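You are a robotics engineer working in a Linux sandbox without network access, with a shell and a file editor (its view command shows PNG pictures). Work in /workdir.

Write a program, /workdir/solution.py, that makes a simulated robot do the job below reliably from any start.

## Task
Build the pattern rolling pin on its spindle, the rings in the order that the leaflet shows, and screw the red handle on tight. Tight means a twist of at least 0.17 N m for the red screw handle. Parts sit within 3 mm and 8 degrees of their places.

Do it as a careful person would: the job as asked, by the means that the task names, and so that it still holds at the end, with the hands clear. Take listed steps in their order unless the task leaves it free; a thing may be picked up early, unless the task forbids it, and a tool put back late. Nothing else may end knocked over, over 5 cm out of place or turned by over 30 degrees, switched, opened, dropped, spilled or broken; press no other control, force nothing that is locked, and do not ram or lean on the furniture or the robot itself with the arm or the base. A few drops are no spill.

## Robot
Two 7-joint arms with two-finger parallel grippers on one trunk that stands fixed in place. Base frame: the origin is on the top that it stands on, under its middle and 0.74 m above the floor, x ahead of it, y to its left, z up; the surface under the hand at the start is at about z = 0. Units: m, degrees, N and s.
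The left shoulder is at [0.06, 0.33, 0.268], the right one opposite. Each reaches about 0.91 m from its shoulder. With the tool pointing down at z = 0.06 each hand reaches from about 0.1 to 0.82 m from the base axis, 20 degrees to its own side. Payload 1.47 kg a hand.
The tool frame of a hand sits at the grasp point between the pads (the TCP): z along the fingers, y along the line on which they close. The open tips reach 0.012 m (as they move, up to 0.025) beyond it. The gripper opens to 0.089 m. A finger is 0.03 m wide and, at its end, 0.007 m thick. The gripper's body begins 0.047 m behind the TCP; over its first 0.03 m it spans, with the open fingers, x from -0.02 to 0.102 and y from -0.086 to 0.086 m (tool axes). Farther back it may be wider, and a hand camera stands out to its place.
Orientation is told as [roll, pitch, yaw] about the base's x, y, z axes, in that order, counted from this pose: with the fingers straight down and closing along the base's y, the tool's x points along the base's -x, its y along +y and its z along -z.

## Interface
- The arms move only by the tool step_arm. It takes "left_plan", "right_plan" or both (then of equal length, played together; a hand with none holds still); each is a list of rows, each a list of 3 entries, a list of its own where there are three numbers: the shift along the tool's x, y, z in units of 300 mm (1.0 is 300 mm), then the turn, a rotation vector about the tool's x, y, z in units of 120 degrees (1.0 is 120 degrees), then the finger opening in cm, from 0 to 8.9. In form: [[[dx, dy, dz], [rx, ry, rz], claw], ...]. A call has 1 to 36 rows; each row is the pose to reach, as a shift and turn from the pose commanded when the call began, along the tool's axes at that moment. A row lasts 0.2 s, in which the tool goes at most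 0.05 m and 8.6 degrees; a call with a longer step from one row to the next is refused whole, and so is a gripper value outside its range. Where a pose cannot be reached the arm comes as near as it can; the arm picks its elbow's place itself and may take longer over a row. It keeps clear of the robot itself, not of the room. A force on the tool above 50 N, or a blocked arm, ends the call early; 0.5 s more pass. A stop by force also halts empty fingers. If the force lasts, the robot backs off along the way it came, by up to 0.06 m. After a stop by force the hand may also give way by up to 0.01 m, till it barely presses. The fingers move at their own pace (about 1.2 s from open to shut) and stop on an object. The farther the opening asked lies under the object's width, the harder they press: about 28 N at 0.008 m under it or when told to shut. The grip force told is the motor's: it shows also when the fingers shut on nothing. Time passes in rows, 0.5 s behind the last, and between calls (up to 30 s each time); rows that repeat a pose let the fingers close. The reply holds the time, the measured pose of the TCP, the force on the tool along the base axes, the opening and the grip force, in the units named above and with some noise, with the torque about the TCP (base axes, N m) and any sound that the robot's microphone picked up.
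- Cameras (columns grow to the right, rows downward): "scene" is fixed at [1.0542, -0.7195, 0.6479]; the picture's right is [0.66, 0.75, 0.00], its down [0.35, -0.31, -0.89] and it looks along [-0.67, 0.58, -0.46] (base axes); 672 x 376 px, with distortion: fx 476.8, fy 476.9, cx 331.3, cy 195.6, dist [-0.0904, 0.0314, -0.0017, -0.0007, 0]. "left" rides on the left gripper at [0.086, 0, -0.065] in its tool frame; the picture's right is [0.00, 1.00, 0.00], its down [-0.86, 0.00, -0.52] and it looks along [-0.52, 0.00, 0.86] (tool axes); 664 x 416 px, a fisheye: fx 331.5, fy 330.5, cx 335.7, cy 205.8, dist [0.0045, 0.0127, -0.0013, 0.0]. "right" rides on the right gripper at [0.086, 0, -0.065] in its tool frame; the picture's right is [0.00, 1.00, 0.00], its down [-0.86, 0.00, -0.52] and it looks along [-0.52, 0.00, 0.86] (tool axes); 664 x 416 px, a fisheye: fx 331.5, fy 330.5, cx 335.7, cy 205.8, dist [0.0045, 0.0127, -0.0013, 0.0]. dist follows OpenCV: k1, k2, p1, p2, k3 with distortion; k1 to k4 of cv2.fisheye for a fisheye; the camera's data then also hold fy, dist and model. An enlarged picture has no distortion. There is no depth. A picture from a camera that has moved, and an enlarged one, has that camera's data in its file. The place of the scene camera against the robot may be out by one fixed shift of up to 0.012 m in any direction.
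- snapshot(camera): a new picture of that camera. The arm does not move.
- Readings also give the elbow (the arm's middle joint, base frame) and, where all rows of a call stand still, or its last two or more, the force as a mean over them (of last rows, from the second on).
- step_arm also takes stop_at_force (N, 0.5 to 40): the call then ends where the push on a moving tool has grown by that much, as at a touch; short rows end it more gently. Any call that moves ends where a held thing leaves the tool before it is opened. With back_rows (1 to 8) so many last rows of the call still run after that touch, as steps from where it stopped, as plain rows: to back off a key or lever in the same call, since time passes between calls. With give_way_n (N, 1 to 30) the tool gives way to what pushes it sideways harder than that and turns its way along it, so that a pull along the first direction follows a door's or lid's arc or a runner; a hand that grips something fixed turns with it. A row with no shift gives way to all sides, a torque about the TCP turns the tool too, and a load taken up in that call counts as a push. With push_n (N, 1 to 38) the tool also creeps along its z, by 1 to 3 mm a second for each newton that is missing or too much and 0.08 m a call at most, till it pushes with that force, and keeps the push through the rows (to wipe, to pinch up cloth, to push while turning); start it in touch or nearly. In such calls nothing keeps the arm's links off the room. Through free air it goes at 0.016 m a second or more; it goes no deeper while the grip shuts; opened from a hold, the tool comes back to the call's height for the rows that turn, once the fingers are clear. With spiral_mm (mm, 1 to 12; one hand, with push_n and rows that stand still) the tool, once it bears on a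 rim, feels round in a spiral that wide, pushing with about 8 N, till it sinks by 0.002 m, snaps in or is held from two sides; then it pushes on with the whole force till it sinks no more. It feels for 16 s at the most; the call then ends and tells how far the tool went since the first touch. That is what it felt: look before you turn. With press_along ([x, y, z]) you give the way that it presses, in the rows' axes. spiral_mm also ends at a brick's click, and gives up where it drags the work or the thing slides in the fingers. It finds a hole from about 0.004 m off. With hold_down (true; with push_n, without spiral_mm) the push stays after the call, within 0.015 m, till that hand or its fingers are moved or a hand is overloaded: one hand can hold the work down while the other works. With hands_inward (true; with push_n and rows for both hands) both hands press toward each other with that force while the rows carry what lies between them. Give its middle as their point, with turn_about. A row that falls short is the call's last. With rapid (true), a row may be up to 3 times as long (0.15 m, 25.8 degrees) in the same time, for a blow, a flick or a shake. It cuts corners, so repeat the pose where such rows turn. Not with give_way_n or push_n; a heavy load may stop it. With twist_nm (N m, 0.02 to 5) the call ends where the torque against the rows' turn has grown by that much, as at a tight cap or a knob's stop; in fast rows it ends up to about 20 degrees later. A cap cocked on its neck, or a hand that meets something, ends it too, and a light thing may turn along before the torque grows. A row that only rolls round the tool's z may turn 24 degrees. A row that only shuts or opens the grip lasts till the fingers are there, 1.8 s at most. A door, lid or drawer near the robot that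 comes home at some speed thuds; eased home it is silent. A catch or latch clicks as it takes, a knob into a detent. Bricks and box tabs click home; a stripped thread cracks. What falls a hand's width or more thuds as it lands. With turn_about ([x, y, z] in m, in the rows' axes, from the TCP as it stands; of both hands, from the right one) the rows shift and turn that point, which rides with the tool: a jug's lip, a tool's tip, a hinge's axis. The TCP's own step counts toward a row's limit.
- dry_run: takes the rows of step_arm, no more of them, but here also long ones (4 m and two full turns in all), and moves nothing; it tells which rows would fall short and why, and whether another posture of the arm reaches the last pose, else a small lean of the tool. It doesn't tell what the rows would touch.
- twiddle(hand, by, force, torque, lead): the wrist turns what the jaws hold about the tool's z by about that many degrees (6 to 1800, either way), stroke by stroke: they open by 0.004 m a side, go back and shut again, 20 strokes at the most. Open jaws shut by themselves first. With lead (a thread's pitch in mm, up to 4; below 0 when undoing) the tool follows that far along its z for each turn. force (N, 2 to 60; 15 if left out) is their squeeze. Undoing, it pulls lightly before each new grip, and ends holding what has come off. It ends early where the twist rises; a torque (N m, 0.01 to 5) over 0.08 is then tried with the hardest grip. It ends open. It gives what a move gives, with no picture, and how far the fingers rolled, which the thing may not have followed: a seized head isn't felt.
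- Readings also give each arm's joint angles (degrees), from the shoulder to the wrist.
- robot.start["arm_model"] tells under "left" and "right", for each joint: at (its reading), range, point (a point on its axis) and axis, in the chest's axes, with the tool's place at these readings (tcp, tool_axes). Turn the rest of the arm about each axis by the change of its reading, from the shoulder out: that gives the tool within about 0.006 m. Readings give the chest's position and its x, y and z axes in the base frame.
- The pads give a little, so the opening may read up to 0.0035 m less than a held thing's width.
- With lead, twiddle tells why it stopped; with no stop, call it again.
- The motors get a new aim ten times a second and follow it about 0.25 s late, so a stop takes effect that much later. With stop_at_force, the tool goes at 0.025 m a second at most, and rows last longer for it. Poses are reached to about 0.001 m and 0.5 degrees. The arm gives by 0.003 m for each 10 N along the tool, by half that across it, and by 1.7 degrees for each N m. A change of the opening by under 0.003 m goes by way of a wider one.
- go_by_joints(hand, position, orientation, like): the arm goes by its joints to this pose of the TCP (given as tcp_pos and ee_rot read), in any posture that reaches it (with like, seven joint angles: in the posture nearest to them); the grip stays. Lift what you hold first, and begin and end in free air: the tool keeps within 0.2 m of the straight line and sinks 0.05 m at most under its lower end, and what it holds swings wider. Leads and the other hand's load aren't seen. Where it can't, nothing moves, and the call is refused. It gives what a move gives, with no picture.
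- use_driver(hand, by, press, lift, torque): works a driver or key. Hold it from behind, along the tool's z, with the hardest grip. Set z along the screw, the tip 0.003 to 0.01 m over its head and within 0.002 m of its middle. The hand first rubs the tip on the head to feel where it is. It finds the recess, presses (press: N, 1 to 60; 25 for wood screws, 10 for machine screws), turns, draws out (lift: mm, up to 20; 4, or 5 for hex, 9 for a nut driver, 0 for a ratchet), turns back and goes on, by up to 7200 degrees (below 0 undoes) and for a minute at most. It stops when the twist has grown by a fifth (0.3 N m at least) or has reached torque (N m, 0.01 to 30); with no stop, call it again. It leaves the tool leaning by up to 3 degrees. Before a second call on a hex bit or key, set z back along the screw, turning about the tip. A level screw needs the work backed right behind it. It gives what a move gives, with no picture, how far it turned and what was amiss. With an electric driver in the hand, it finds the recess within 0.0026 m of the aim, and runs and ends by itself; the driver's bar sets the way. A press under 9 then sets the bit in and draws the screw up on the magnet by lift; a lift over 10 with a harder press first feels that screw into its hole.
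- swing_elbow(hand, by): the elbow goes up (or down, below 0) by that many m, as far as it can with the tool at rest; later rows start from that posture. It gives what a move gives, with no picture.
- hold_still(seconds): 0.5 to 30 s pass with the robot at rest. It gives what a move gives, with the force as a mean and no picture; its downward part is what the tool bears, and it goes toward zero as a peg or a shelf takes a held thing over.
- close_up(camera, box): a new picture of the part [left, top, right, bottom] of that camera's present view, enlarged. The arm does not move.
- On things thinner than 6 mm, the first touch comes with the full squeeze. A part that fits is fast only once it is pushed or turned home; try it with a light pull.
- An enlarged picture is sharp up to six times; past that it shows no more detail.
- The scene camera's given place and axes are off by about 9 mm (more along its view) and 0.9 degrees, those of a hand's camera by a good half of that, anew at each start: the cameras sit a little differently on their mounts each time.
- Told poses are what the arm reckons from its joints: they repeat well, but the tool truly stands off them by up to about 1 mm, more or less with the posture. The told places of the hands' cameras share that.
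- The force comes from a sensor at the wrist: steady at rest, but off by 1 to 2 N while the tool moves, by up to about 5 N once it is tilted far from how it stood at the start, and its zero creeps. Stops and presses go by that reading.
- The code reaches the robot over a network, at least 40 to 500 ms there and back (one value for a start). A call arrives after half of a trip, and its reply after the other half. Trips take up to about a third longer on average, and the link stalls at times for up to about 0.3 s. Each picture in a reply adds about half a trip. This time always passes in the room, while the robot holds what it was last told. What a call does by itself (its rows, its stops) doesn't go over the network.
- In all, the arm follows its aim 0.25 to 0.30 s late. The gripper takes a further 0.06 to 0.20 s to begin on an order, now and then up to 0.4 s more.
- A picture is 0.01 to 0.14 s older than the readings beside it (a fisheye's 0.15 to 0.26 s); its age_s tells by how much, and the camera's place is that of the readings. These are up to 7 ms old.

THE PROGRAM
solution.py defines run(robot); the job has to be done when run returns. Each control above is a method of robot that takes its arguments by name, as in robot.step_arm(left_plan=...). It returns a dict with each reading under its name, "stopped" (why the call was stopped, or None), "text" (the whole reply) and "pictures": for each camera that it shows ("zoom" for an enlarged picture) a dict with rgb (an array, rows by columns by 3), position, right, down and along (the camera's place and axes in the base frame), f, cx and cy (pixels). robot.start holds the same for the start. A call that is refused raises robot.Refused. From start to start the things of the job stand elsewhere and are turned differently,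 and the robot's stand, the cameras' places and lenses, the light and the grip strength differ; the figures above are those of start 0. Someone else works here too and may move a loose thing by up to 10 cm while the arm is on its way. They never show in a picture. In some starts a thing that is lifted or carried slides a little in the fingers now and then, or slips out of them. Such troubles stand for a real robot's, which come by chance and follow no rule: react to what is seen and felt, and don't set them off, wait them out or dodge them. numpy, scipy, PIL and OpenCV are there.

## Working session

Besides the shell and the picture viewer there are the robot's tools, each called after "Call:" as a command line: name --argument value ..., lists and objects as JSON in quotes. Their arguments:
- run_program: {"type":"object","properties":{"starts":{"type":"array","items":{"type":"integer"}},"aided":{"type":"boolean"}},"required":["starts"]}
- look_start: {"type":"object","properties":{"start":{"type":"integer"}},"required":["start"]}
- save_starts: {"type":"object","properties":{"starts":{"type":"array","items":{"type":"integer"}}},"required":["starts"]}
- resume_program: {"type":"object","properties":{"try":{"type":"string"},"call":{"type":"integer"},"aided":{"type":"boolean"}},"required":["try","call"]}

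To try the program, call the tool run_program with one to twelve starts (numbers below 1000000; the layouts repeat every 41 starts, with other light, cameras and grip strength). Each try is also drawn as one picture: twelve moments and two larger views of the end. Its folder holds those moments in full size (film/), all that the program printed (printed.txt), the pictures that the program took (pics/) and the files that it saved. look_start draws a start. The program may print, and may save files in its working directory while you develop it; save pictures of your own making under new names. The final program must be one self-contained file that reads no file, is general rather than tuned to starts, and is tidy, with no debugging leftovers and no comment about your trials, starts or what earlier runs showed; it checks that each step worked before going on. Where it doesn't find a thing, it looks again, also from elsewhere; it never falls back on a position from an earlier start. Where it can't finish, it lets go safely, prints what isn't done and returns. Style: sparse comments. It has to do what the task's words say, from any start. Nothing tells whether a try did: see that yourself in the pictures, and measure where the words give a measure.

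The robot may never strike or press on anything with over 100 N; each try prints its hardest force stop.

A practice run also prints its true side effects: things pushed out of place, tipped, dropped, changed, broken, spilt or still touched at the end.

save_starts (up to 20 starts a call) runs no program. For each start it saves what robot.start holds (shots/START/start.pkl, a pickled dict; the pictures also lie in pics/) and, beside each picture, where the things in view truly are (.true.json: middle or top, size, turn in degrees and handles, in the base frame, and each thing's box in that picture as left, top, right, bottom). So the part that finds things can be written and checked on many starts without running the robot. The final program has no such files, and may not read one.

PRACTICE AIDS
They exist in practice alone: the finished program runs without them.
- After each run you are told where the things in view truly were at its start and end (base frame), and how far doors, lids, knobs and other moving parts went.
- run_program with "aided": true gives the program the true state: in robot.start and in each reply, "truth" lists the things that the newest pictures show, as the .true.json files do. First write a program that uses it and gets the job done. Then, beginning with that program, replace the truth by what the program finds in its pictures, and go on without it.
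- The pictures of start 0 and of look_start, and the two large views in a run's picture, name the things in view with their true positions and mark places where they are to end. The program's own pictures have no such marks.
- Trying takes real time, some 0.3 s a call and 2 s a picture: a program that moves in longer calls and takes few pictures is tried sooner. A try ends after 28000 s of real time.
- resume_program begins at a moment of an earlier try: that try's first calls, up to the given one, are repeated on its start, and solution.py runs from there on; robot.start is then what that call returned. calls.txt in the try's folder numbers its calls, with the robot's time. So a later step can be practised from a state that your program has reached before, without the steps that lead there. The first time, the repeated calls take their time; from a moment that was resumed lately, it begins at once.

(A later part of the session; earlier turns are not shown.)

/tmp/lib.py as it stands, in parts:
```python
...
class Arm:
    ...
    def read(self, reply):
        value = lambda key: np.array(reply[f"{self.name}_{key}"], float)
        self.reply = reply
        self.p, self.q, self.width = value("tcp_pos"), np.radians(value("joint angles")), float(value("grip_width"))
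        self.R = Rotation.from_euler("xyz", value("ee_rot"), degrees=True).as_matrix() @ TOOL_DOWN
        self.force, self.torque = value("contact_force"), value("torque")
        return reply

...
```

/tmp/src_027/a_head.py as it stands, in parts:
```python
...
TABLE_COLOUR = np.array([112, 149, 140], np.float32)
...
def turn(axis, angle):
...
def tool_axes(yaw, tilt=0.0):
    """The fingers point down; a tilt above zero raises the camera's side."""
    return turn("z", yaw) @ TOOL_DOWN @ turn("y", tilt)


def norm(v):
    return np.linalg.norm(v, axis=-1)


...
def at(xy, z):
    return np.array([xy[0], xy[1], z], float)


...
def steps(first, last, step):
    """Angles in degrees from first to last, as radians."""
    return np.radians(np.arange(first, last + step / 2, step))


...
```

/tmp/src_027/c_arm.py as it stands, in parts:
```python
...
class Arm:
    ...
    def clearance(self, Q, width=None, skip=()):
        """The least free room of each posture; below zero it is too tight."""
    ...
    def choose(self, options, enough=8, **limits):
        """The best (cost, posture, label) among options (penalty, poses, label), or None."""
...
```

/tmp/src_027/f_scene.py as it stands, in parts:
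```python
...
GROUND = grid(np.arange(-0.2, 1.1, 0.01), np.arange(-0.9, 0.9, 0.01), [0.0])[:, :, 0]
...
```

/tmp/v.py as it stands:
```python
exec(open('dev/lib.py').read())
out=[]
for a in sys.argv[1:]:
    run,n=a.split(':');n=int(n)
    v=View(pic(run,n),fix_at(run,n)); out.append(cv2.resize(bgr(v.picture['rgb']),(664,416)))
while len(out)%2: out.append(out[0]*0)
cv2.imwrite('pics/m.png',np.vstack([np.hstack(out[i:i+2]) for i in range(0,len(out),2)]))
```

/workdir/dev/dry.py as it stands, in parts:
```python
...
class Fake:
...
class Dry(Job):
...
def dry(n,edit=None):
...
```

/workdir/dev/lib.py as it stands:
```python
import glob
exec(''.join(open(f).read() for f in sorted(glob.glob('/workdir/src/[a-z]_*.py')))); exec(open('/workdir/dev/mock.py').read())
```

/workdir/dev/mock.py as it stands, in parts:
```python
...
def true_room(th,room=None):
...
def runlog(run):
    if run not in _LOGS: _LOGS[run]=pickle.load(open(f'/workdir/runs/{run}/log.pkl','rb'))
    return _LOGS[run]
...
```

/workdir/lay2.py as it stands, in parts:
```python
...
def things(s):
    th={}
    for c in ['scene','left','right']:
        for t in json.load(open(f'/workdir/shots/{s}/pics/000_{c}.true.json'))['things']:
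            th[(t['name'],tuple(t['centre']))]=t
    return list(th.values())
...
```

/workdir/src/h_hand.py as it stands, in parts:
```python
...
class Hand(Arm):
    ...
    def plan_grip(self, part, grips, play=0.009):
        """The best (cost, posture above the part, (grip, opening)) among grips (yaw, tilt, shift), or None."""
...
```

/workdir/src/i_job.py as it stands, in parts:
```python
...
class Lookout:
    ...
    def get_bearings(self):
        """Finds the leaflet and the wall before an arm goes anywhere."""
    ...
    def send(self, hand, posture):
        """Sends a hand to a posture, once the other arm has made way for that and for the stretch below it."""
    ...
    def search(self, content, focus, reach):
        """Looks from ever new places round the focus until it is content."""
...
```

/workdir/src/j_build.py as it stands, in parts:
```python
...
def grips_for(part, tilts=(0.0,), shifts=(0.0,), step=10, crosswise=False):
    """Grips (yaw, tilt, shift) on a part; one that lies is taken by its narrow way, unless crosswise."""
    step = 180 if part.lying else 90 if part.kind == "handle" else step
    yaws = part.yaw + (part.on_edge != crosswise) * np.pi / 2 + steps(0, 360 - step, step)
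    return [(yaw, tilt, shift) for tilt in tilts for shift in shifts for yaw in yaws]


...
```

Call:
run_program --starts '[35,28,25,4]' --aided true

```text
start 35: the program ran to its end; ended at 1294 s after 790 calls; force stops 0; side effects: pp yellow on the floor; picture: runs/029_start35/film.png
truly, at the start (base frame, m): green leaf ring middle [0.267, -0.103, 0.009], turned -68.0 degrees; white spacer middle [0.17, -0.095, 0.005], turned 59.0 degrees; yellow dot ring middle [0.621, -0.047, 0.009], turned 52.0 degrees; white spacer middle [0.732, -0.134, 0.005], turned 26.0 degrees; red diamond ring middle [0.549, -0.15, 0.009], turned -168.0 degrees; white spacer middle [0.229, 0.043, 0.005], turned -15.0 degrees; blue stripe ring middle [0.273, 0.131, 0.009], turned 11.0 degrees; white spacer middle [0.538, -0.253, 0.005], turned 37.0 degrees; brown cross ring middle [0.358, -0.19, 0.009], turned -83.0 degrees; wooden end disc middle [0.457, 0.081, 0.005], turned -3.0 degrees; red screw handle middle [0.736, -0.04, 0.028], turned -41.0 degrees; square spindle middle [0.4, -0.07, 0.123], turned 0.0 degrees
truly, at the end (base frame, m): green leaf ring middle [0.4, -0.07, 0.086], turned -93.0 degrees; white spacer middle [0.4, -0.07, 0.128], turned -3.0 degrees; white spacer middle [0.4, -0.07, 0.155], turned -3.0 degrees; red diamond ring middle [0.4, -0.07, 0.114], turned 87.0 degrees; white spacer middle [0.194, -0.026, 0.005], turned -39.0 degrees; blue stripe ring middle [0.4, -0.07, 0.142], turned -3.0 degrees; white spacer middle [0.4, -0.07, 0.1], turned 87.0 degrees; brown cross ring middle [0.4, -0.07, 0.169], turned 178.0 degrees; wooden end disc middle [0.4, -0.07, 0.183], turned -3.0 degrees; red screw handle middle [0.4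, -0.07, 0.244], turned 175.0 degrees
The leaflet's order: green, spacer, yellow, spacer, red, spacer, blue, spacer, brown, disc, handle
The spacer part: dropped for practice.
The yellow part: dropped for practice.
Looking round: the right arm cannot get there.
Looking round: the left arm cannot get there.
GAVE UP no yellow part is to be seen where a hand can get at it
The spacer part: dropped for practice.
The red part: dropped for practice.
The blue part: it is no longer where it was.
The blue part: dropped for practice.
The blue part: it is no longer where it was.
The spacer part: dropped for practice.
The brown part: dropped for practice.
The handle: dropped for practice.
The rolling pin is built and its handle is tight.

start 28: the program ran to its end; ended at 2142 s after 1445 calls; force stops 0; side effects: pp red on the floor; pp spacer2 on the floor; picture: runs/029_start28/film.png
truly, at the start (base frame, m): green leaf ring middle [0.113, 0.132, 0.009], turned -27.0 degrees; white spacer middle [0.287, -0.097, 0.005], turned -160.0 degrees; yellow dot ring middle [0.232, 0.214, 0.009], turned 150.0 degrees; white spacer middle [0.214, -0.138, 0.005], turned 81.0 degrees; red diamond ring middle [0.048, -0.206, 0.009], turned -3.0 degrees; white spacer middle [0.419, 0.09, 0.005], turned -179.0 degrees; blue stripe ring middle [0.269, 0.345, 0.009], turned -103.0 degrees; white spacer middle [0.319, -0.264, 0.005], turned -130.0 degrees; brown cross ring middle [0.362, 0.287, 0.009], turned -101.0 degrees; wooden end disc middle [0.381, -0.032, 0.005], turned -95.0 degrees; red screw handle middle [0.454, -0.15, 0.028], turned 116.0 degrees; square spindle middle [0.23, 0.05, 0.123], turned -90.0 degrees; pin leaflet middle [0.618, -0.097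, 0.133], turned -85.0 degrees
truly, at the end (base frame, m): green leaf ring middle [0.23, 0.05, 0.086], turned 88.0 degrees; white spacer middle [0.23, 0.05, 0.1], turned -93.0 degrees; yellow dot ring middle [0.246, 1.035, 0.009], turned -90.0 degrees; white spacer middle [0.23, 0.05, 0.128], turned 87.0 degrees; white spacer middle [0.602, 0.042, -0.735], turned 63.0 degrees; blue stripe ring middle [0.23, 0.05, 0.114], turned 177.0 degrees; white spacer middle [0.247, -0.272, 0.005], turned -2.0 degrees; brown cross ring middle [0.23, 0.05, 0.142], turned -3.0 degrees; wooden end disc middle [0.23, 0.05, 0.156], turned -93.0 degrees; red screw handle middle [0.23, 0.05, 0.244], turned 178.0 degrees
t's order: green, spacer, yellow, spacer, red, spacer, blue, spacer, brown, disc, handle
The green part: dropped for practice.
The yellow part: dropped for practice.
GAVE UP no yellow part is to be seen where a hand can get at it
The spacer part: dropped for practice.
The red part: dropped for practice.
GAVE UP no red part is to be seen where a hand can get at it
The spacer part: dropped for practice.
The blue part: dropped for practice.
The blue part: it cannot be made out on the stack.
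The blue part: it cannot be made out on the stack.
The blue part: it cannot be made out on the stack.
The blue part: it cannot be made out on the stack.
The blue part: it cannot be made out on the stack.
The blue part: it cannot be made out on the stack.
The spacer part: dropped for practice.
The spacer part: it is caught on the spindle, out of the fingers' reach.
The spacer part: it is caught on the spindle, out of the fingers' reach.
The spacer part: it is caught on the spindle, out of the fingers' reach.
The spacer part: it is caught on the spindle, out of the fingers' reach.
The spacer part: it is caught on the spindle, out of the fingers' reach.
The spacer part: it is caught on the spindle, out of the fingers' reach.
The spacer part: it is caught on the spindle, out of the fingers' reach.
The spacer part: it is caught on the spindle, out of the fingers' reach.
The spacer part: it is caught on the spindle, out of the fingers' reach.
The spacer part: it is caught on the spindle, out of the fingers' reach.
The spacer part: it is caught on the spindle, out of the fingers' reach.
The spacer part: it is caught on the spindle, out of the fingers' reach.
GAVE UP the spacer part could not be fitted
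The brown part: dropped for practice.
The brown part: it does not go on to the square shaft.
The brown part: it does not go on to the square shaft.
The brown part: it does not go on to the square shaft.
The brown part: it does not go on to the square shaft.
The brown part: it does not go on to the square shaft.
The brown part: it does not go on to the square shaft.
The brown part: it does not go on to the square shaft.
The brown part: it does not go on to the square shaft.
The brown part: it does not go on to the square shaft.
The disc part: dropped for practice.
The disc part: it cannot be made out on the stack.
The handle: dropped for practice.
The handle: it is no longer where it was.
The handle: there is no room for the fingers.
The rolling pin is built and its handle is tight.

start 25: the program ran to its end; ended at 1804 s after 1036 calls; force stops 0; side effects: pp yellow on the floor; picture: runs/029_start25/film.png
truly, at the start (base frame, m): green leaf ring middle [0.205, -0.014, 0.009], turned 87.0 degrees; white spacer middle [0.32, 0.417, 0.005], turned 136.0 degrees; yellow dot ring middle [0.28, -0.216, 0.009], turned -120.0 degrees; white spacer middle [0.08, -0.104, 0.005], turned 61.0 degrees; red diamond ring middle [0.298, -0.055, 0.009], turned -117.0 degrees; white spacer middle [0.254, 0.397, 0.005], turned -36.0 degrees; blue stripe ring middle [0.134, 0.161, 0.009], turned 38.0 degrees; white spacer middle [0.133, -0.164, 0.005], turned 172.0 degrees; brown cross ring middle [0.24, 0.297, 0.009], turned -118.0 degrees; wooden end disc middle [0.335, 0.239, 0.005], turned -81.0 degrees; red screw handle middle [0.42, 0.228, 0.028], turned 124.0 degrees; pin leaflet middle [0.503, -0.149, 0.133], turned -102.0 degrees; square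 spindle middle [0.23, 0.15, 0.123], turned -90.0 degrees
truly, at the end (base frame, m): green leaf ring middle [0.23, 0.15, 0.086], turned -3.0 degrees; white spacer middle [0.23, 0.15, 0.128], turned 88.0 degrees; white spacer middle [-0.048, -0.174, 0.005], turned 0.0 degrees; red diamond ring middle [0.23, 0.15, 0.114], turned -2.0 degrees; blue stripe ring middle [0.23, 0.15, 0.142], turned 178.0 degrees; white spacer middle [0.23, 0.15, 0.1], turned -93.0 degrees; brown cross ring middle [0.23, 0.15, 0.169], turned 178.0 degrees; wooden end disc middle [0.23, 0.15, 0.183], turned -92.0 degrees; red screw handle middle [0.23, 0.15, 0.244], turned -3.0 degrees
The leaflet's order: green, spacer, yellow, spacer, red, spacer, blue, spacer, brown, disc, handle
The green part: dropped for practice.
The spacer part: dropped for practice.
The yellow part: dropped for practice.
GAVE UP no yellow part is to be seen where a hand can get at it
The spacer part: dropped for practice.
The red part: dropped for practice.
The spacer part: dropped for practice.
The spacer part: it slipped out of the fingers.
The blue part: dropped for practice.
The spacer part: dropped for practice.
The brown part: dropped for practice.
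The brown part: it is no longer where it was.
The brown part: it is no longer where it was.
The brown part: it is no longer where it was.
The brown part: it is no longer where it was.
The brown part: it is no longer where it was.
The brown part: it does not go on to the square shaft.
The disc part: dropped for practice.
The handle: dropped for practice.
The rolling pin is built and its handle is tight.

start 4: the program ran to its end; ended at 1533 s after 973 calls; force stops 1, the hardest at 50 N; side effects: pp spacer2 on the floor; pp blue on the floor; picture: runs/029_start4/film.png
truly, at the start (base frame, m): green leaf ring middle [0.538, -0.263, 0.009], turned -123.0 degrees; white spacer middle [0.44, 0.051, 0.005], turned 165.0 degrees; yellow dot ring middle [0.677, 0.08, 0.009], turned 14.0 degrees; white spacer middle [0.741, -0.019, 0.005], turned 31.0 degrees; red diamond ring middle [0.586, -0.157, 0.009], turned 13.0 degrees; white spacer middle [0.454, -0.182, 0.005], turned -87.0 degrees; blue stripe ring middle [0.207, -0.117, 0.009], turned -49.0 degrees; white spacer middle [0.79, -0.172, 0.005], turned -81.0 degrees; brown cross ring middle [0.419, 0.155, 0.009], turned -1.0 degrees; wooden end disc middle [0.35, -0.068, 0.005], turned 180.0 degrees; red screw handle middle [0.665, -0.012, 0.028], turned 40.0 degrees; square spindle middle [0.5, -0.07, 0.123], turned 0.0 degrees
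truly, at the end (base frame, m): green leaf ring middle [0.5, -0.07, 0.086], turned 179.0 degrees; yellow dot ring middle [0.5, -0.07, 0.114], turned 86.0 degrees; red diamond ring middle [0.5, -0.07, 0.142], turned -4.0 degrees; blue stripe ring middle [-0.071, -0.47, -0.731], turned -49.0 degrees; brown cross ring middle [0.5, -0.07, 0.169], turned 89.0 degrees; wooden end disc middle [0.5, -0.07, 0.183], turned -91.0 degrees; red screw handle middle [0.911, 0.015, 0.012], turned 42.0 degrees
The leaflet's order: green, spacer, yellow, spacer, red, spacer, blue, spacer, brown, disc, handle
The green part: dropped for practice.
The spacer part: dropped for practice.
The yellow part: dropped for practice.
The spacer part: dropped for practice.
The spacer part: dropped for practice.
The blue part: dropped for practice.
Looking round: there is no free way for the left arm.
GAVE UP no blue part is to be seen where a hand can get at it
Looking round: stopped (left hand): the force on the tool passed its limit at 50 N (the readings are from after the stop); the commanded pose is now the measured one.
Looking round: there is no free way for the left arm.
GAVE UP no spacer part is to be seen where a hand can get at it
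The brown part: dropped for practice.
The disc part: it is no longer where it was.
The disc part: dropped for practice.
The handle: dropped for practice.
Looking round: there is no free way for the left arm.
Looking round: there is no free way for the left arm.
Looking round: there is no free way for the left arm.
The handle: there is no free way for the left arm.
The handle: there is no free way for the left arm.
The handle: there is no free way for the left arm.
The handle: there is no free way for the left arm.
The handle: there is no free way for the left arm.
The handle: there is no free way for the left arm.
The handle: there is no free way for the left arm.
The handle: there is no free way for the left arm.
The handle: there is no free way for the left arm.
The handle: there is no free way for the left arm.
The handle: there is no free way for the left arm.
Not done: the handle could not be screwed on tight. Not fitted: handle.
```

```bash
cd /workdir; grep -h -E "FOUND|GAVE|DROP" runs/029_start*/dev.txt | cut -c1-130 | awk '/DROP/{printf "\n%s %s %s ", $1,$4,$9 $10;next}{printf "| %s", $0}' | cut -c1-260; echo; grep -n -A22 "DROP blue" runs/029_start28/dev.txt | cut -c1-170
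```

```text
#54 green 0.0pace | #65 81s FOUND green [ 0.2558 -0.0498]  ([0.254, -0.051, 0.009], 180)
#100 spacer 0.016pace 
#157 yellow 0.008pace | #348 556s GAVE UP no yellow part is to be seen where a hand can get at it
#377 spacer 0.024pace 
#396 red 0.008pace | #409 661s FOUND red [0.1622 0.0096]  ([0.16, 0.008, 0.009], 0)
#460 spacer 0.0pace | #500 817s FOUND spacer [0.3741 0.3218]  ([0.375, 0.321, 0.005], 0)| #500 817s FOUND spacer [0.1971 0.0709]  ([0.197, 0.071, 0.005], 0)
#561 blue 0.0pace | #575 934s FOUND blue [-0.0616  0.1782]  ([-0.064, 0.178, 0.009], 180)
#632 spacer 0.016pace | #645 1048s FOUND spacer [ 0.2231 -0.0268]  ([0.221, -0.027, 0.005], 180)
#691 brown 0.024pace | #709 1152s FOUND brown [0.2428 0.2339]  ([0.239, 0.23, 0.016], 15)| #721 1168s FOUND brown [0.2436 0.2341]  ([0.239, 0.23, 0.016], 15)| #734 1185s FOUND brown [0.2439 0.2338]  ([0.239, 0.23, 0.016], 15)| #746 1204s FOUND brown [0.2439 0.
#880 disc 0.0pace | #892 1439s FOUND disc [0.3381 0.3025]  ([0.337, 0.303, 0.005], 0)
#930 handle 0.016pace | #945 1516s FOUND handle [0.3171 0.1639] edge ([0.314, 0.163, 0.012], 90)
#59 green 0.016pace | #71 86s FOUND green [0.1675 0.1485]  ([0.169, 0.148, 0.009], 0)
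#128 yellow 0.0pace | #321 460s GAVE UP no yellow part is to be seen where a hand can get at it
#339 spacer 0.008pace 
#371 red 0.0pace | #567 830s GAVE UP no red part is to be seen where a hand can get at it
#585 spacer 0.024pace 
#605 blue 0.016pace | #620 905s FOUND blue [0.2604 0.251 ]  ([0.262, 0.25, 0.009], 0)
#699 spacer 0.008pace | #753 1056s GAVE UP the spacer part could not be fitted
#767 brown 0.016pace | #778 1086s FOUND brown [0.2392 0.3359]  ([0.238, 0.331, 0.009], 180)
#1266 disc 0.0pace | #1278 1778s FOUND disc [ 0.33   -0.0014]  ([0.331, -0.003, 0.005], 0)
#1316 handle 0.008pace | #1329 1844s FOUND handle [ 0.3685 -0.0546] edge ([0.369, -0.055, 0.015], 90)
#69 spacer back0.008 
#110 yellow back0.008 | #313 468s GAVE UP no yellow part is to be seen where a hand can get at it
#332 spacer back0.016 
#348 red back0.0 | #359 534s FOUND red [ 0.6319 -0.0436]  ([0.63, -0.043, 0.009], 180)
#427 blue back0.016 | #442 657s FOUND blue [0.1489 0.2772]  ([0.148, 0.279, 0.009], 0)
#497 spacer back0.024 
#539 brown back0.008 | #551 824s FOUND brown [ 0.115  -0.1536]  ([0.115, -0.152, 0.009], 180)
#629 handle back0.016 | #643 961s FOUND handle [ 0.6439 -0.0442] edge ([0.641, -0.045, 0.012], 90)
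#47 green back0.008 | #59 73s FOUND green [ 0.5203 -0.3157]  ([0.52, -0.314, 0.009], 180)
#91 spacer back0.0 
#148 yellow back0.008 | #159 228s FOUND yellow [0.5238 0.0447]  ([0.522, 0.046, 0.009], 180)
#210 spacer back0.024 | #276 408s FOUND spacer [ 0.3875 -0.2923]  ([0.388, -0.293, 0.005], 180)
#291 spacer back0.0 | #357 524s FOUND spacer [ 0.58   -0.0799] edge ([0.579, -0.078, 0.018], 90)
#408 blue back0.0 | #585 897s GAVE UP no blue part is to be seen where a hand can get at it| #783 1227s GAVE UP no spacer part is to be seen where a hand can get at it
#801 brown back0.0 | #812 1268s FOUND brown [0.528  0.1566]  ([0.527, 0.158, 0.009], 180)
#849 disc back0.024 | #862 1342s FOUND disc [ 0.3045 -0.0148]  ([0.302, -0.013, 0.005], 180)
#895 handle back0.008 | #907 1408s FOUND handle [0.9162 0.0142] edge ([0.911, 0.015, 0.012], 90)| #961 1495s FOUND handle [0.9137 0.0137] edge ([0.911, 0.015, 0.012], 90)

167:#605 889s DROP blue [0.23  0.068 0.285] back 0.016 pace 0.015
168-#605 889s thread TROUBLE dropped for practice
169-#613 898s stack blue None
170-#616 902s park left [ 17. -23. -45.  70.   2. 120.  75.]
171-#620 905s observe right [0.18 0.1  0.46] seen 5 known 6 worst 2.7 spacer fix [-1.3 -0.6 -4.3 -2.1 -8.4  1.1]
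172-#620 905s FOUND blue [0.2604 0.251 ]  ([0.262, 0.25, 0.009], 0)
173-#620 905s GRASP right blue [0.2604 0.251 ] cost 1.2 [191.   0.] 0.0 [70. 37.  1. 90. -1. 53. 60.]
174-#625 912s observe right [0.26 0.25 0.08] seen 1 known 6 worst 0.7 blue fix [-1.3 -0.6 -4.3 -2.  -8.4  1.2]
175-#634 923s hold blue moved [ 0.3  0.8 -0. ] [-0.  -0.  -0.4] err [0.5 0.7 0.9] yaw 0.1 truetilt 0
176-#636 929s lowered to 0.1664 level 0.1245 [0.2281 0.0519]
177-#645 938s stack blue None
178-#652 945s stack blue None
179-#660 954s stack blue None
180-#667 961s stack blue None
181-#675 970s stack blue None
182-#682 976s stack blue None
183-#686 980s stack blue ('0.1190', 'err [-3.  2. 14.] yaw -0.2 truetilt 0')
184-#686 980s GRASP right spacer [0.3921 0.1277] cost 0.9 [362.   0.] 0.0 [  55.   28.   -1.  104.    1.   48. -129.]
185-#690 985s observe right [0.39 0.13 0.09] seen 3 known 5 worst 2.5 spacer fix [-1.2 -0.7 -4.3 -2.3 -8.6  1.2]
186-#699 1000s    step_arm {'heard': 'thud'}
187-#699 1000s DROP spacer [0.235 0.055 0.288] back 0.008 pace 0.008
188-#699 1000s thread TROUBLE dropped for practice
189-#700 1001s    step_arm {'heard': 'thud'}
```

```bash
cd /workdir; grep -n -B8 -A8 "passed its limit" runs/029_start4/dev.txt | cut -c1-200; cat dev/calls.py; grep -n -A14 "DROP handle" runs/029_start4/dev.txt | cut -c1-170
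```

```text
176-#647 996s park left [-118.  -26.  -45.   70.   -1.  120. -102.]
177-#650 1001s observe right [0.42 0.1  0.46] seen 2 known 3 worst 1.2 brown fix [ 3.1  2.2  4.7  3.7 -2.8 -4.6]
178-#653 1005s observe right [ 0.58 -0.2   0.46] seen 3 known 3 worst 2.4 handle fix [ 3.1  2.2  4.7  3.7 -2.8 -4.6]
179-#656 1011s observe right [0.26 0.2  0.46] seen 3 known 3 worst 2.4 handle fix [ 3.1  2.2  4.7  3.7 -2.8 -4.6]
180-#661 1018s observe right [ 0.26 -0.2   0.46] seen 3 known 3 worst 2.5 handle fix [ 3.1  2.2  4.7  3.6 -2.8 -4.6]
181-#665 1026s observe right [ 0.58 -0.4   0.46] seen 1 known 3 worst 0.9 disc fix [ 3.1  2.2  4.7  3.6 -2.8 -4.6]
182-#667 1032s park right [-38.  -5.  -2.  70.   0. 120.  58.]
183-#670 1039s    like off [ 33.  32. -95.  -6.  59.  25. -25.]
184:#671 1041s    go_by_joints {'stopped': 'stopped (left hand): the force on the tool passed its limit at 50 N (the readings are from after the stop); the commanded pose is now the measured one', 'st
185-#671 1041s    like off [ 15.  15. -85.  12.  31.  17. -18.]
186-#681 1062s observe left [0.58 0.2  0.46] seen 2 known 3 worst 1.2 brown fix [4.3 8.5 8.6 7.1 7.4 4.6]
187-#685 1069s park left [-59. -25.  45. 100.  -0. 120. -50.]
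188-#689 1074s observe right [ 0.42 -0.1   0.46] seen 2 known 3 worst 2.5 handle fix [ 3.1  2.2  4.7  3.6 -2.8 -4.6]
189-#692 1080s observe right [0.42 0.1  0.46] seen 2 known 3 worst 1.3 brown fix [ 3.1  2.2  4.7  3.6 -2.8 -4.6]
190-#696 1085s observe right [ 0.58 -0.3   0.46] seen 2 known 3 worst 1.3 brown fix [ 3.1  2.2  4.7  3.6 -2.8 -4.6]
191-#700 1092s observe right [0.26 0.1  0.46] seen 3 known 3 worst 2.5 handle fix [ 3.1  2.1  4.7  3.6 -2.8 -4.6]
192-#706 1105s park left [-116.  -27.  -45.   70.   -2.  120.  -48.]
import pickle,sys,numpy as np
L=pickle.load(open(f'/workdir/runs/{sys.argv[1]}/log.pkl','rb'))
for n in range(int(sys.argv[2]),int(sys.argv[3])+1):
    if n not in L: continue
    name,kw,r=L[n]
    h=kw.get('hand') or kw.get('camera') or ('left' if 'left_plan' in kw else 'right')
    x=''
    if name=='step_arm': row=kw[h+'_plan'][-1]; x='%d rows %s %s %s'%(len(kw[h+'_plan']),(np.array(row[0])*300).round(1),(np.array(row[1])*120).round(1),row[2])
    if name=='go_by_joints': x=str(np.round(kw['position'],3))
    print(n,name,h,x,'->',r.get(h+'_tcp_pos',''),r.get(h+'_ee_rot',''),r.get(h+'_grip_width',''),r.get(h+'_contact_force',''),(r.get('stopped') or '')[:70],[k+': '+str(v)[:110] for k,v in r.items() if 'reach' in k or 'sound' in k or 'heard' in k] or '')
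247:#895 1397s DROP handle [ 0.508 -0.068  0.308] back 0.008 pace 0.008
248-#903 1405s stack handle None
249-#907 1408s observe right [ 0.42 -0.1   0.46] seen 1 known 1 worst 5.2 handle fix [ 3.1  2.2  4.7  3.7 -2.7 -4.6]
250-#907 1408s FOUND handle [0.9162 0.0142] edge ([0.911, 0.015, 0.012], 90)
251-#910 1413s park right [ 20. -25. -45.  70.   0. 120. -63.]
252-#917 1422s observe left [0.78 0.03 0.2 ] seen 1 known 1 worst 3.0 handle fix [4.1 8.5 8.8 6.9 7.9 4.6]
253-#918 1422s hole [0.9137 0.0137] 132.0 {'name': 'red screw handle', 'centre': [0.911, 0.015, 0.012], 'size': [0.024, 0.024, 0.055], 'yaw': 42.0, 'tilt': 90, 'foot_top_
254-#923 1432s park left [ -62.  -26.   46.  100.    1.  120. -154.]
255-#927 1437s observe right [ 0.42 -0.1   0.46] seen 0 known 1 worst 0.0  fix [ 3.1  2.2  4.7  3.7 -2.7 -4.6]
256-#930 1443s observe right [0.42 0.1  0.46] seen 0 known 1 worst 0.0  fix [ 3.1  2.2  4.7  3.7 -2.7 -4.6]
257-#933 1446s observe right [ 0.58 -0.2   0.46] seen 0 known 1 worst 0.0  fix [ 3.1  2.2  4.7  3.7 -2.7 -4.6]
258-#935 1450s park left [ -57.  -24.   44.   70.   -2.  120. -152.]
259-#938 1454s observe right [0.26 0.2  0.46] seen 0 known 1 worst 0.0  fix [ 3.1  2.2  4.7  3.7 -2.7 -4.6]
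260-#939 1460s REFUSED go_by_joints it found no way there; nothing moved [  -1.  -54.   -1.   38.   -4.  154. -155.]
261-#950 1476s park left [ 135.   -5.    5.   70.    1.  120. -153.]
```

```bash
cd /workdir; python3 - <<'E'
exec(open('dev/lib.py').read())
L=runlog('029_start4')
for n in range(666,681):
    name,kw,r=L[n]
    print(n,name,kw.get('hand'),np.round(kw.get('like',0)),'->',np.round(r.get('left_joint angles',0)),r.get('left_tcp_pos'),r.get('left_contact_force'),r.get('left_elbow'))
print(L[667][2]['right_joint angles'],L[667][2]['right_tcp_pos'])
print(open('runs/029_start4/dev.txt').read().split('\n')[1][:200])
# how often do joints end far from 'like'
import collections
for d in sorted(glob.glob('runs/02[5-9]_*')):
    L=runlog(d[5:]); prev=None; out=[]
    for n,(name,kw,r) in L.items():
        if name=='go_by_joints':
            q=np.array(r[kw['hand']+'_joint angles']); e=abs(q-kw['like']).max()
            if e>30 and not r['stopped']: out.append((n,int(e)))
    print(d[5:],sum(v[0]=='go_by_joints' for v in L.values()),out)
E
ls runs/029_start4/film
```

```text
666 go_by_joints right [-40.  -5.   0.  70.   0. 120.  57.] -> [-118.  -26.  -45.   70.   -1.  120. -102.] [-0.2465, 0.3231, 0.5869] [0.3, 1.5, 0.2] [0.0721, 0.228, 0.547]
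667 step_arm None 0 -> [-118.  -26.  -45.   70.   -1.  120. -102.] [-0.2464, 0.3231, 0.5869] [0.4, 1.6, 0.2] [0.0721, 0.228, 0.547]
668 go_by_joints left [ -98.  -29.  -59.   66.    6.  111. -100.] -> [ -97.  -28.  -60.   66.    6.  111. -100.] [-0.2987, 0.3647, 0.6101] [0.2, 2.3, 0.5] [0.03, 0.209, 0.538]
669 go_by_joints left [-77. -31. -74.  62.  13. 102. -99.] -> [-77. -31. -74.  62.  13. 102. -99.] [-0.353, 0.4192, 0.6264] [0.6, 3.2, 1.0] [-0.0211, 0.2071, 0.5259]
670 go_by_joints left [ -59.  -55.  -77.   61.   11.  105. -102.] -> [ -26.  -24. -171.   55.   70.  129. -127.] [-0.3906, 0.401, 0.5722] [0.4, 3.7, 0.3] [-0.0931, 0.264, 0.5151]
671 go_by_joints left [ -52.  -44.  -44.   39.   22.  103. -100.] -> [ -37.  -30. -130.   51.   53.  120. -118.] [-0.3644, 0.4787, 0.6047] [5.2, -5.1, 0.3] [-0.1039, 0.2569, 0.506]
672 go_by_joints left [ -47.  -43. -104.   49.   45.  125.  -96.] -> [-49. -45. -99.  51.  42. 124. -95.] [-0.3282, 0.418, 0.6169] [0.6, 2.4, 0.1] [-0.1179, 0.204, 0.4709]
673 go_by_joints left [-58. -56. -78.  48.  37. 131. -74.] -> [-58. -58. -74.  48.  34. 130. -73.] [-0.2707, 0.3082, 0.6421] [0.2, 1.7, 0.3] [-0.1118, 0.154, 0.4349]
674 go_by_joints left [-47. -49. -50.  44.  30. 123. -84.] -> [-46. -51. -48.  44.  27. 122. -82.] [-0.1384, 0.3844, 0.7623] [0.1, 1.5, -0.5] [-0.111, 0.2119, 0.4811]
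675 go_by_joints left [-35. -43. -23.  39.  23. 115. -93.] -> [-36. -42. -24.  38.  24. 116. -93.] [0.0195, 0.3617, 0.8407] [0.1, 0.6, -0.7] [-0.0819, 0.254, 0.5191]
676 go_by_joints left [-17. -39.  -6.  63.  19. 103. -85.] -> [-20. -39.  -6.  63.  21. 104. -86.] [0.222, 0.3376, 0.7941] [-0.5, -1.0, -1.0] [-0.077, 0.2852, 0.5279]
677 go_by_joints left [  1. -36.  11.  88.  15.  91. -77.] -> [  0. -36.  12.  88.  16.  91. -77.] [0.335, 0.1681, 0.6551] [-0.4, -1.3, -0.8] [-0.0708, 0.3198, 0.535]
678 go_by_joints left [  9. -14.   1.  79.  14.  91. -64.] -> [  8. -14.   1.  79.  14.  91. -64.] [0.4697, 0.1967, 0.5872] [-0.8, -1.4, -0.7] [0.043, 0.3309, 0.5649]
679 go_by_joints left [ 17.   9. -10.  71.  13.  91. -51.] -> [ 17.   9. -10.  70.  13.  92. -51.] [0.5801, 0.2006, 0.4593] [-0.5, -0.3, -0.7] [0.1571, 0.3089, 0.549]
680 step_arm None 0 -> [ 17.   9. -10.  71.  12.  92. -51.] [0.5796, 0.2003, 0.4604] [-0.4, -0.4, -0.1] [0.155, 0.3099, 0.549]
[-37.8, -5.0, -2.0, 70.0, 0.0, 120.0, 57.5] [0.3348, -0.5608, 0.5267]
#3 5s park left [   1.  -25.   -0.   70.   -1.   90. -141.]
025_start12 64 []
025_start24 106 []
025_start25 116 [(29, 39), (30, 70)]
025_start28 56 [(35, 202), (171, 53)]
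025_start34 168 [(350, 209), (370, 39), (371, 31)]
025_start7 84 []
026_start8 26 []
027_start10 148 [(275, 30), (276, 56), (277, 30), (279, 48)]
027_start11 80 []
027_start14 82 []
027_start17 78 []
027_start22 66 []
027_start28 88 [(36, 202)]
027_start31 76 []
027_start35 102 []
028_start15 143 []
028_start30 168 []
028_start33 212 []
028_start38 247 [(383, 63), (384, 72)]
029_start25 396 [(28, 33), (228, 37), (239, 33), (242, 76), (243, 67), (351, 52), (352, 182)]
029_start28 451 [(36, 201), (211, 127), (212, 80), (213, 38)]
029_start35 264 []
029_start4 400 [(670, 94)]
00_0s.png
01_44s.png
02_93s.png
03_153s.png
04_240s.png
05_369s.png
06_508s.png
07_665s.png
08_822s.png
09_1018s.png
10_1259s.png
11_1533s.png
```

```bash
cd /workdir; python3 /tmp/v.py 029_start28:639 029_start28:645 029_start28:652 029_start28:686 029_start28:705 029_start25:709; sed -n '190,200p' runs/029_start28/dev.txt | cut -c1-150; grep -n "stack" runs/029_start28/dev.txt | head -12 | cut -c1-150
```

```text
#708 1010s stack spacer None
#708 1010s GRASP right spacer [ 0.2137 -0.1361] cost 1.1 [211.   0.] 0.0 [ 52. -31.  -0. 172.  -0.  40.  21.]
#714 1017s observe right [ 0.21 -0.14  0.09] seen 2 known 5 worst 1.9 spacer fix [-1.3 -0.7 -4.3 -2.3 -8.4  1.2]
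#723 1030s hold spacer moved [-0.8  0.8  1. ] [-0.   0.  -1.5] err [-0.4  0.1 -1.1] yaw 0.2 truetilt 0
#725 1034s    step_arm {'stopped': "stopped in row 5 (right hand): the force on the tool changed by as much as was asked; the commanded pose now lies 
#725 1034s lowered to 0.2152 level 0.1425 [0.2277 0.0518]
#730 1041s stack spacer ('0.1599', 'err [ 0.   0.6 -1.1] yaw 0.8 truetilt 6')
#732 1044s stack spacer ('0.1598', 'err [-0.7  0.5 -1.3] yaw 0.8 truetilt 6')
#734 1045s stack spacer ('0.1598', 'err [-0.7  0.7 -1.3] yaw 0.8 truetilt 6')
#736 1046s stack spacer ('0.1599', 'err [-0.7  0.7 -1.1] yaw 0.8 truetilt 6')
#738 1047s stack spacer ('0.1598', 'err [-0.7  0.7 -1.3] yaw 0.8 truetilt 6')
16:#67 83s stack green None
24:#94 119s stack green ('0.0770', 'err [-0.8  2.5  0. ] yaw 0.8 truetilt 0')
29:#112 147s stack spacer ('0.0953', 'err [-1.   1.8  0.3] yaw 0.8 truetilt 0')
35:#135 174s stack yellow None
94:#341 496s stack spacer ('0.0990', 'err [0.  2.3 4. ] yaw 0.8 truetilt 0')
105:#379 551s stack red None
163:#589 863s stack spacer ('0.1090', 'err [-4.4 -0.2 14. ] yaw 0.8 truetilt 0')
169:#613 898s stack blue None
177:#645 938s stack blue None
178:#652 945s stack blue None
179:#660 954s stack blue None
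180:#667 961s stack blue NoneTraceback (most recent call last):
  File "/tmp/v.py", line 5, in <module>
    v=View(pic(run,n),fix_at(run,n)); out.append(cv2.resize(bgr(v.picture['rgb']),(664,416)))
           ~~~^^^^^^^
  File "<string>", line 33, in pic
IndexError: list index out of range
```

View /workdir/pics/m.png

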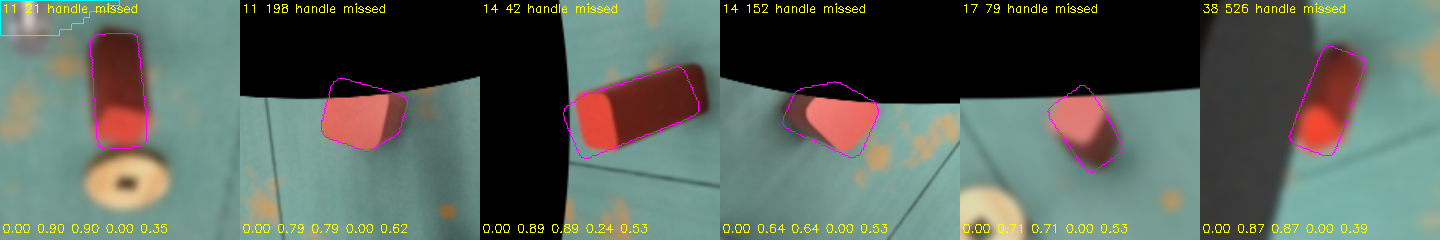

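```bash
cd /workdir; cat > dev/roam.py <<'E'
"""dry stress test of searching and parking"""
exec(open('/workdir/dev/dry.py').read().split("if __name__")[0])
class V:
    def sample(s,P): return np.broadcast_to(TABLE_COLOUR,P.shape)
def roam(n):
    j=Dry(Fake(n)); t=time.process_time(); rng=np.random.default_rng(n)
    j.get_bearings(); true_room(things(n),j.room); sp=j.room.spindle; rel=(GROUND-at(sp.xy,0))@turn('z',sp.yaw)
    j.table=(rel[...,1]<.55)&(rel[...,1]>-.25)&(abs(rel[...,0])<.5); j.observe=lambda h:(V(),[])
    over=[(0,[(at(sp.xy,z),tool_axes(yaw)) for z in (0.33,0.26,0.19)],None) for yaw in steps(0,270,90)]
    if not j.builder.choose(over,skip=(sp,j.builder.other)): j.builder=j.builder.other
    parks=[]; hard=[0]
    for h in j.hands:
        def park(*a,h=h):
            q=h.q; Hand.park(h,*a)
            if norm(q-h.q)>.1: parks.append((h.name[0],int(np.degrees(h.q[0]))))
        def route(goal,h=h):
            c=Hand.route(h,goal); way=np.array([h.q,*c]); Q=np.concatenate([np.linspace(a,b,30) for a,b in zip(way,way[1:])])
            hard[0]+=h.clearance(Q).min()<min(.015,h.clearance(way[[0,-1]]).min()-.004); return c
        h.park=park; h.route=route
    buf=io.StringIO()
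    with contextlib.redirect_stdout(buf):
        for k in range(2): j.search(lambda:0,sp.xy,.2+.1*k)
        for p in j.room.parts[:3]:
            plan=j.builder.plan_grip(p,grips_for(p))
            try:
                if plan: j.send(j.builder,plan[1])
            except Trouble as e: print('GRIP',e)
    far=[p for p in parks if (p[1] if p[0]=='l' else -p[1])<-85 or (p[0]=='l' and p[1]>85 and abs(j.room.wall[0][1])>.7)]
    print(n,'wall',j.room.wall[0][:2].round(1),'parks',len(parks),'far',far,'tight',hard[0],'calls',j.robot.calls,'cpu %.0f'%(time.process_time()-t),Counter(buf.getvalue().split('\n')[:-1]).most_common(),flush=True)
for n in sys.argv[1:]: roam(int(n))
E
export OMP_NUM_THREADS=1; (timeout 550 python3 dev/roam.py 4 35 15 33 0 28 1 2 > /tmp/r1.txt 2>&1 & timeout 550 python3 dev/roam.py 25 38 10 3 5 6 7 8 > /tmp/r2.txt 2>&1; wait); cat /tmp/r1.txt /tmp/r2.txt
```

```text
4 wall [0. 1.] parks 9 far [('l', 160)] tight 0 calls 96 cpu 17 [('Looking round: there is no free way for the left arm.', 1)]
35 wall [0. 1.] parks 8 far [] tight 0 calls 95 cpu 9 []
15 wall [0. 1.] parks 9 far [] tight 0 calls 86 cpu 11 []
33 wall [0. 1.] parks 7 far [] tight 0 calls 88 cpu 11 []
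0 wall [0. 1.] parks 8 far [] tight 0 calls 95 cpu 8 []
28 wall [1. 0.] parks 12 far [('r', 99), ('l', -119)] tight 0 calls 113 cpu 12 []
1 wall [0. 1.] parks 10 far [('r', 100), ('r', 99)] tight 1 calls 96 cpu 13 []
2 wall [0. 1.] parks 9 far [] tight 0 calls 102 cpu 10 []
25 wall [1. 0.] parks 11 far [] tight 1 calls 98 cpu 10 []
38 wall [1. 0.] parks 6 far [] tight 0 calls 84 cpu 8 []
10 wall [1. 0.] parks 11 far [] tight 0 calls 91 cpu 9 []
3 wall [0. 1.] parks 8 far [] tight 0 calls 85 cpu 8 []
5 wall [0. 1.] parks 8 far [] tight 0 calls 93 cpu 9 []
6 wall [0. 1.] parks 8 far [('r', 100)] tight 2 calls 94 cpu 12 []
7 wall [0. 1.] parks 9 far [] tight 0 calls 85 cpu 7 []
8 wall [0. 1.] parks 9 far [] tight 0 calls 96 cpu 9 []
```

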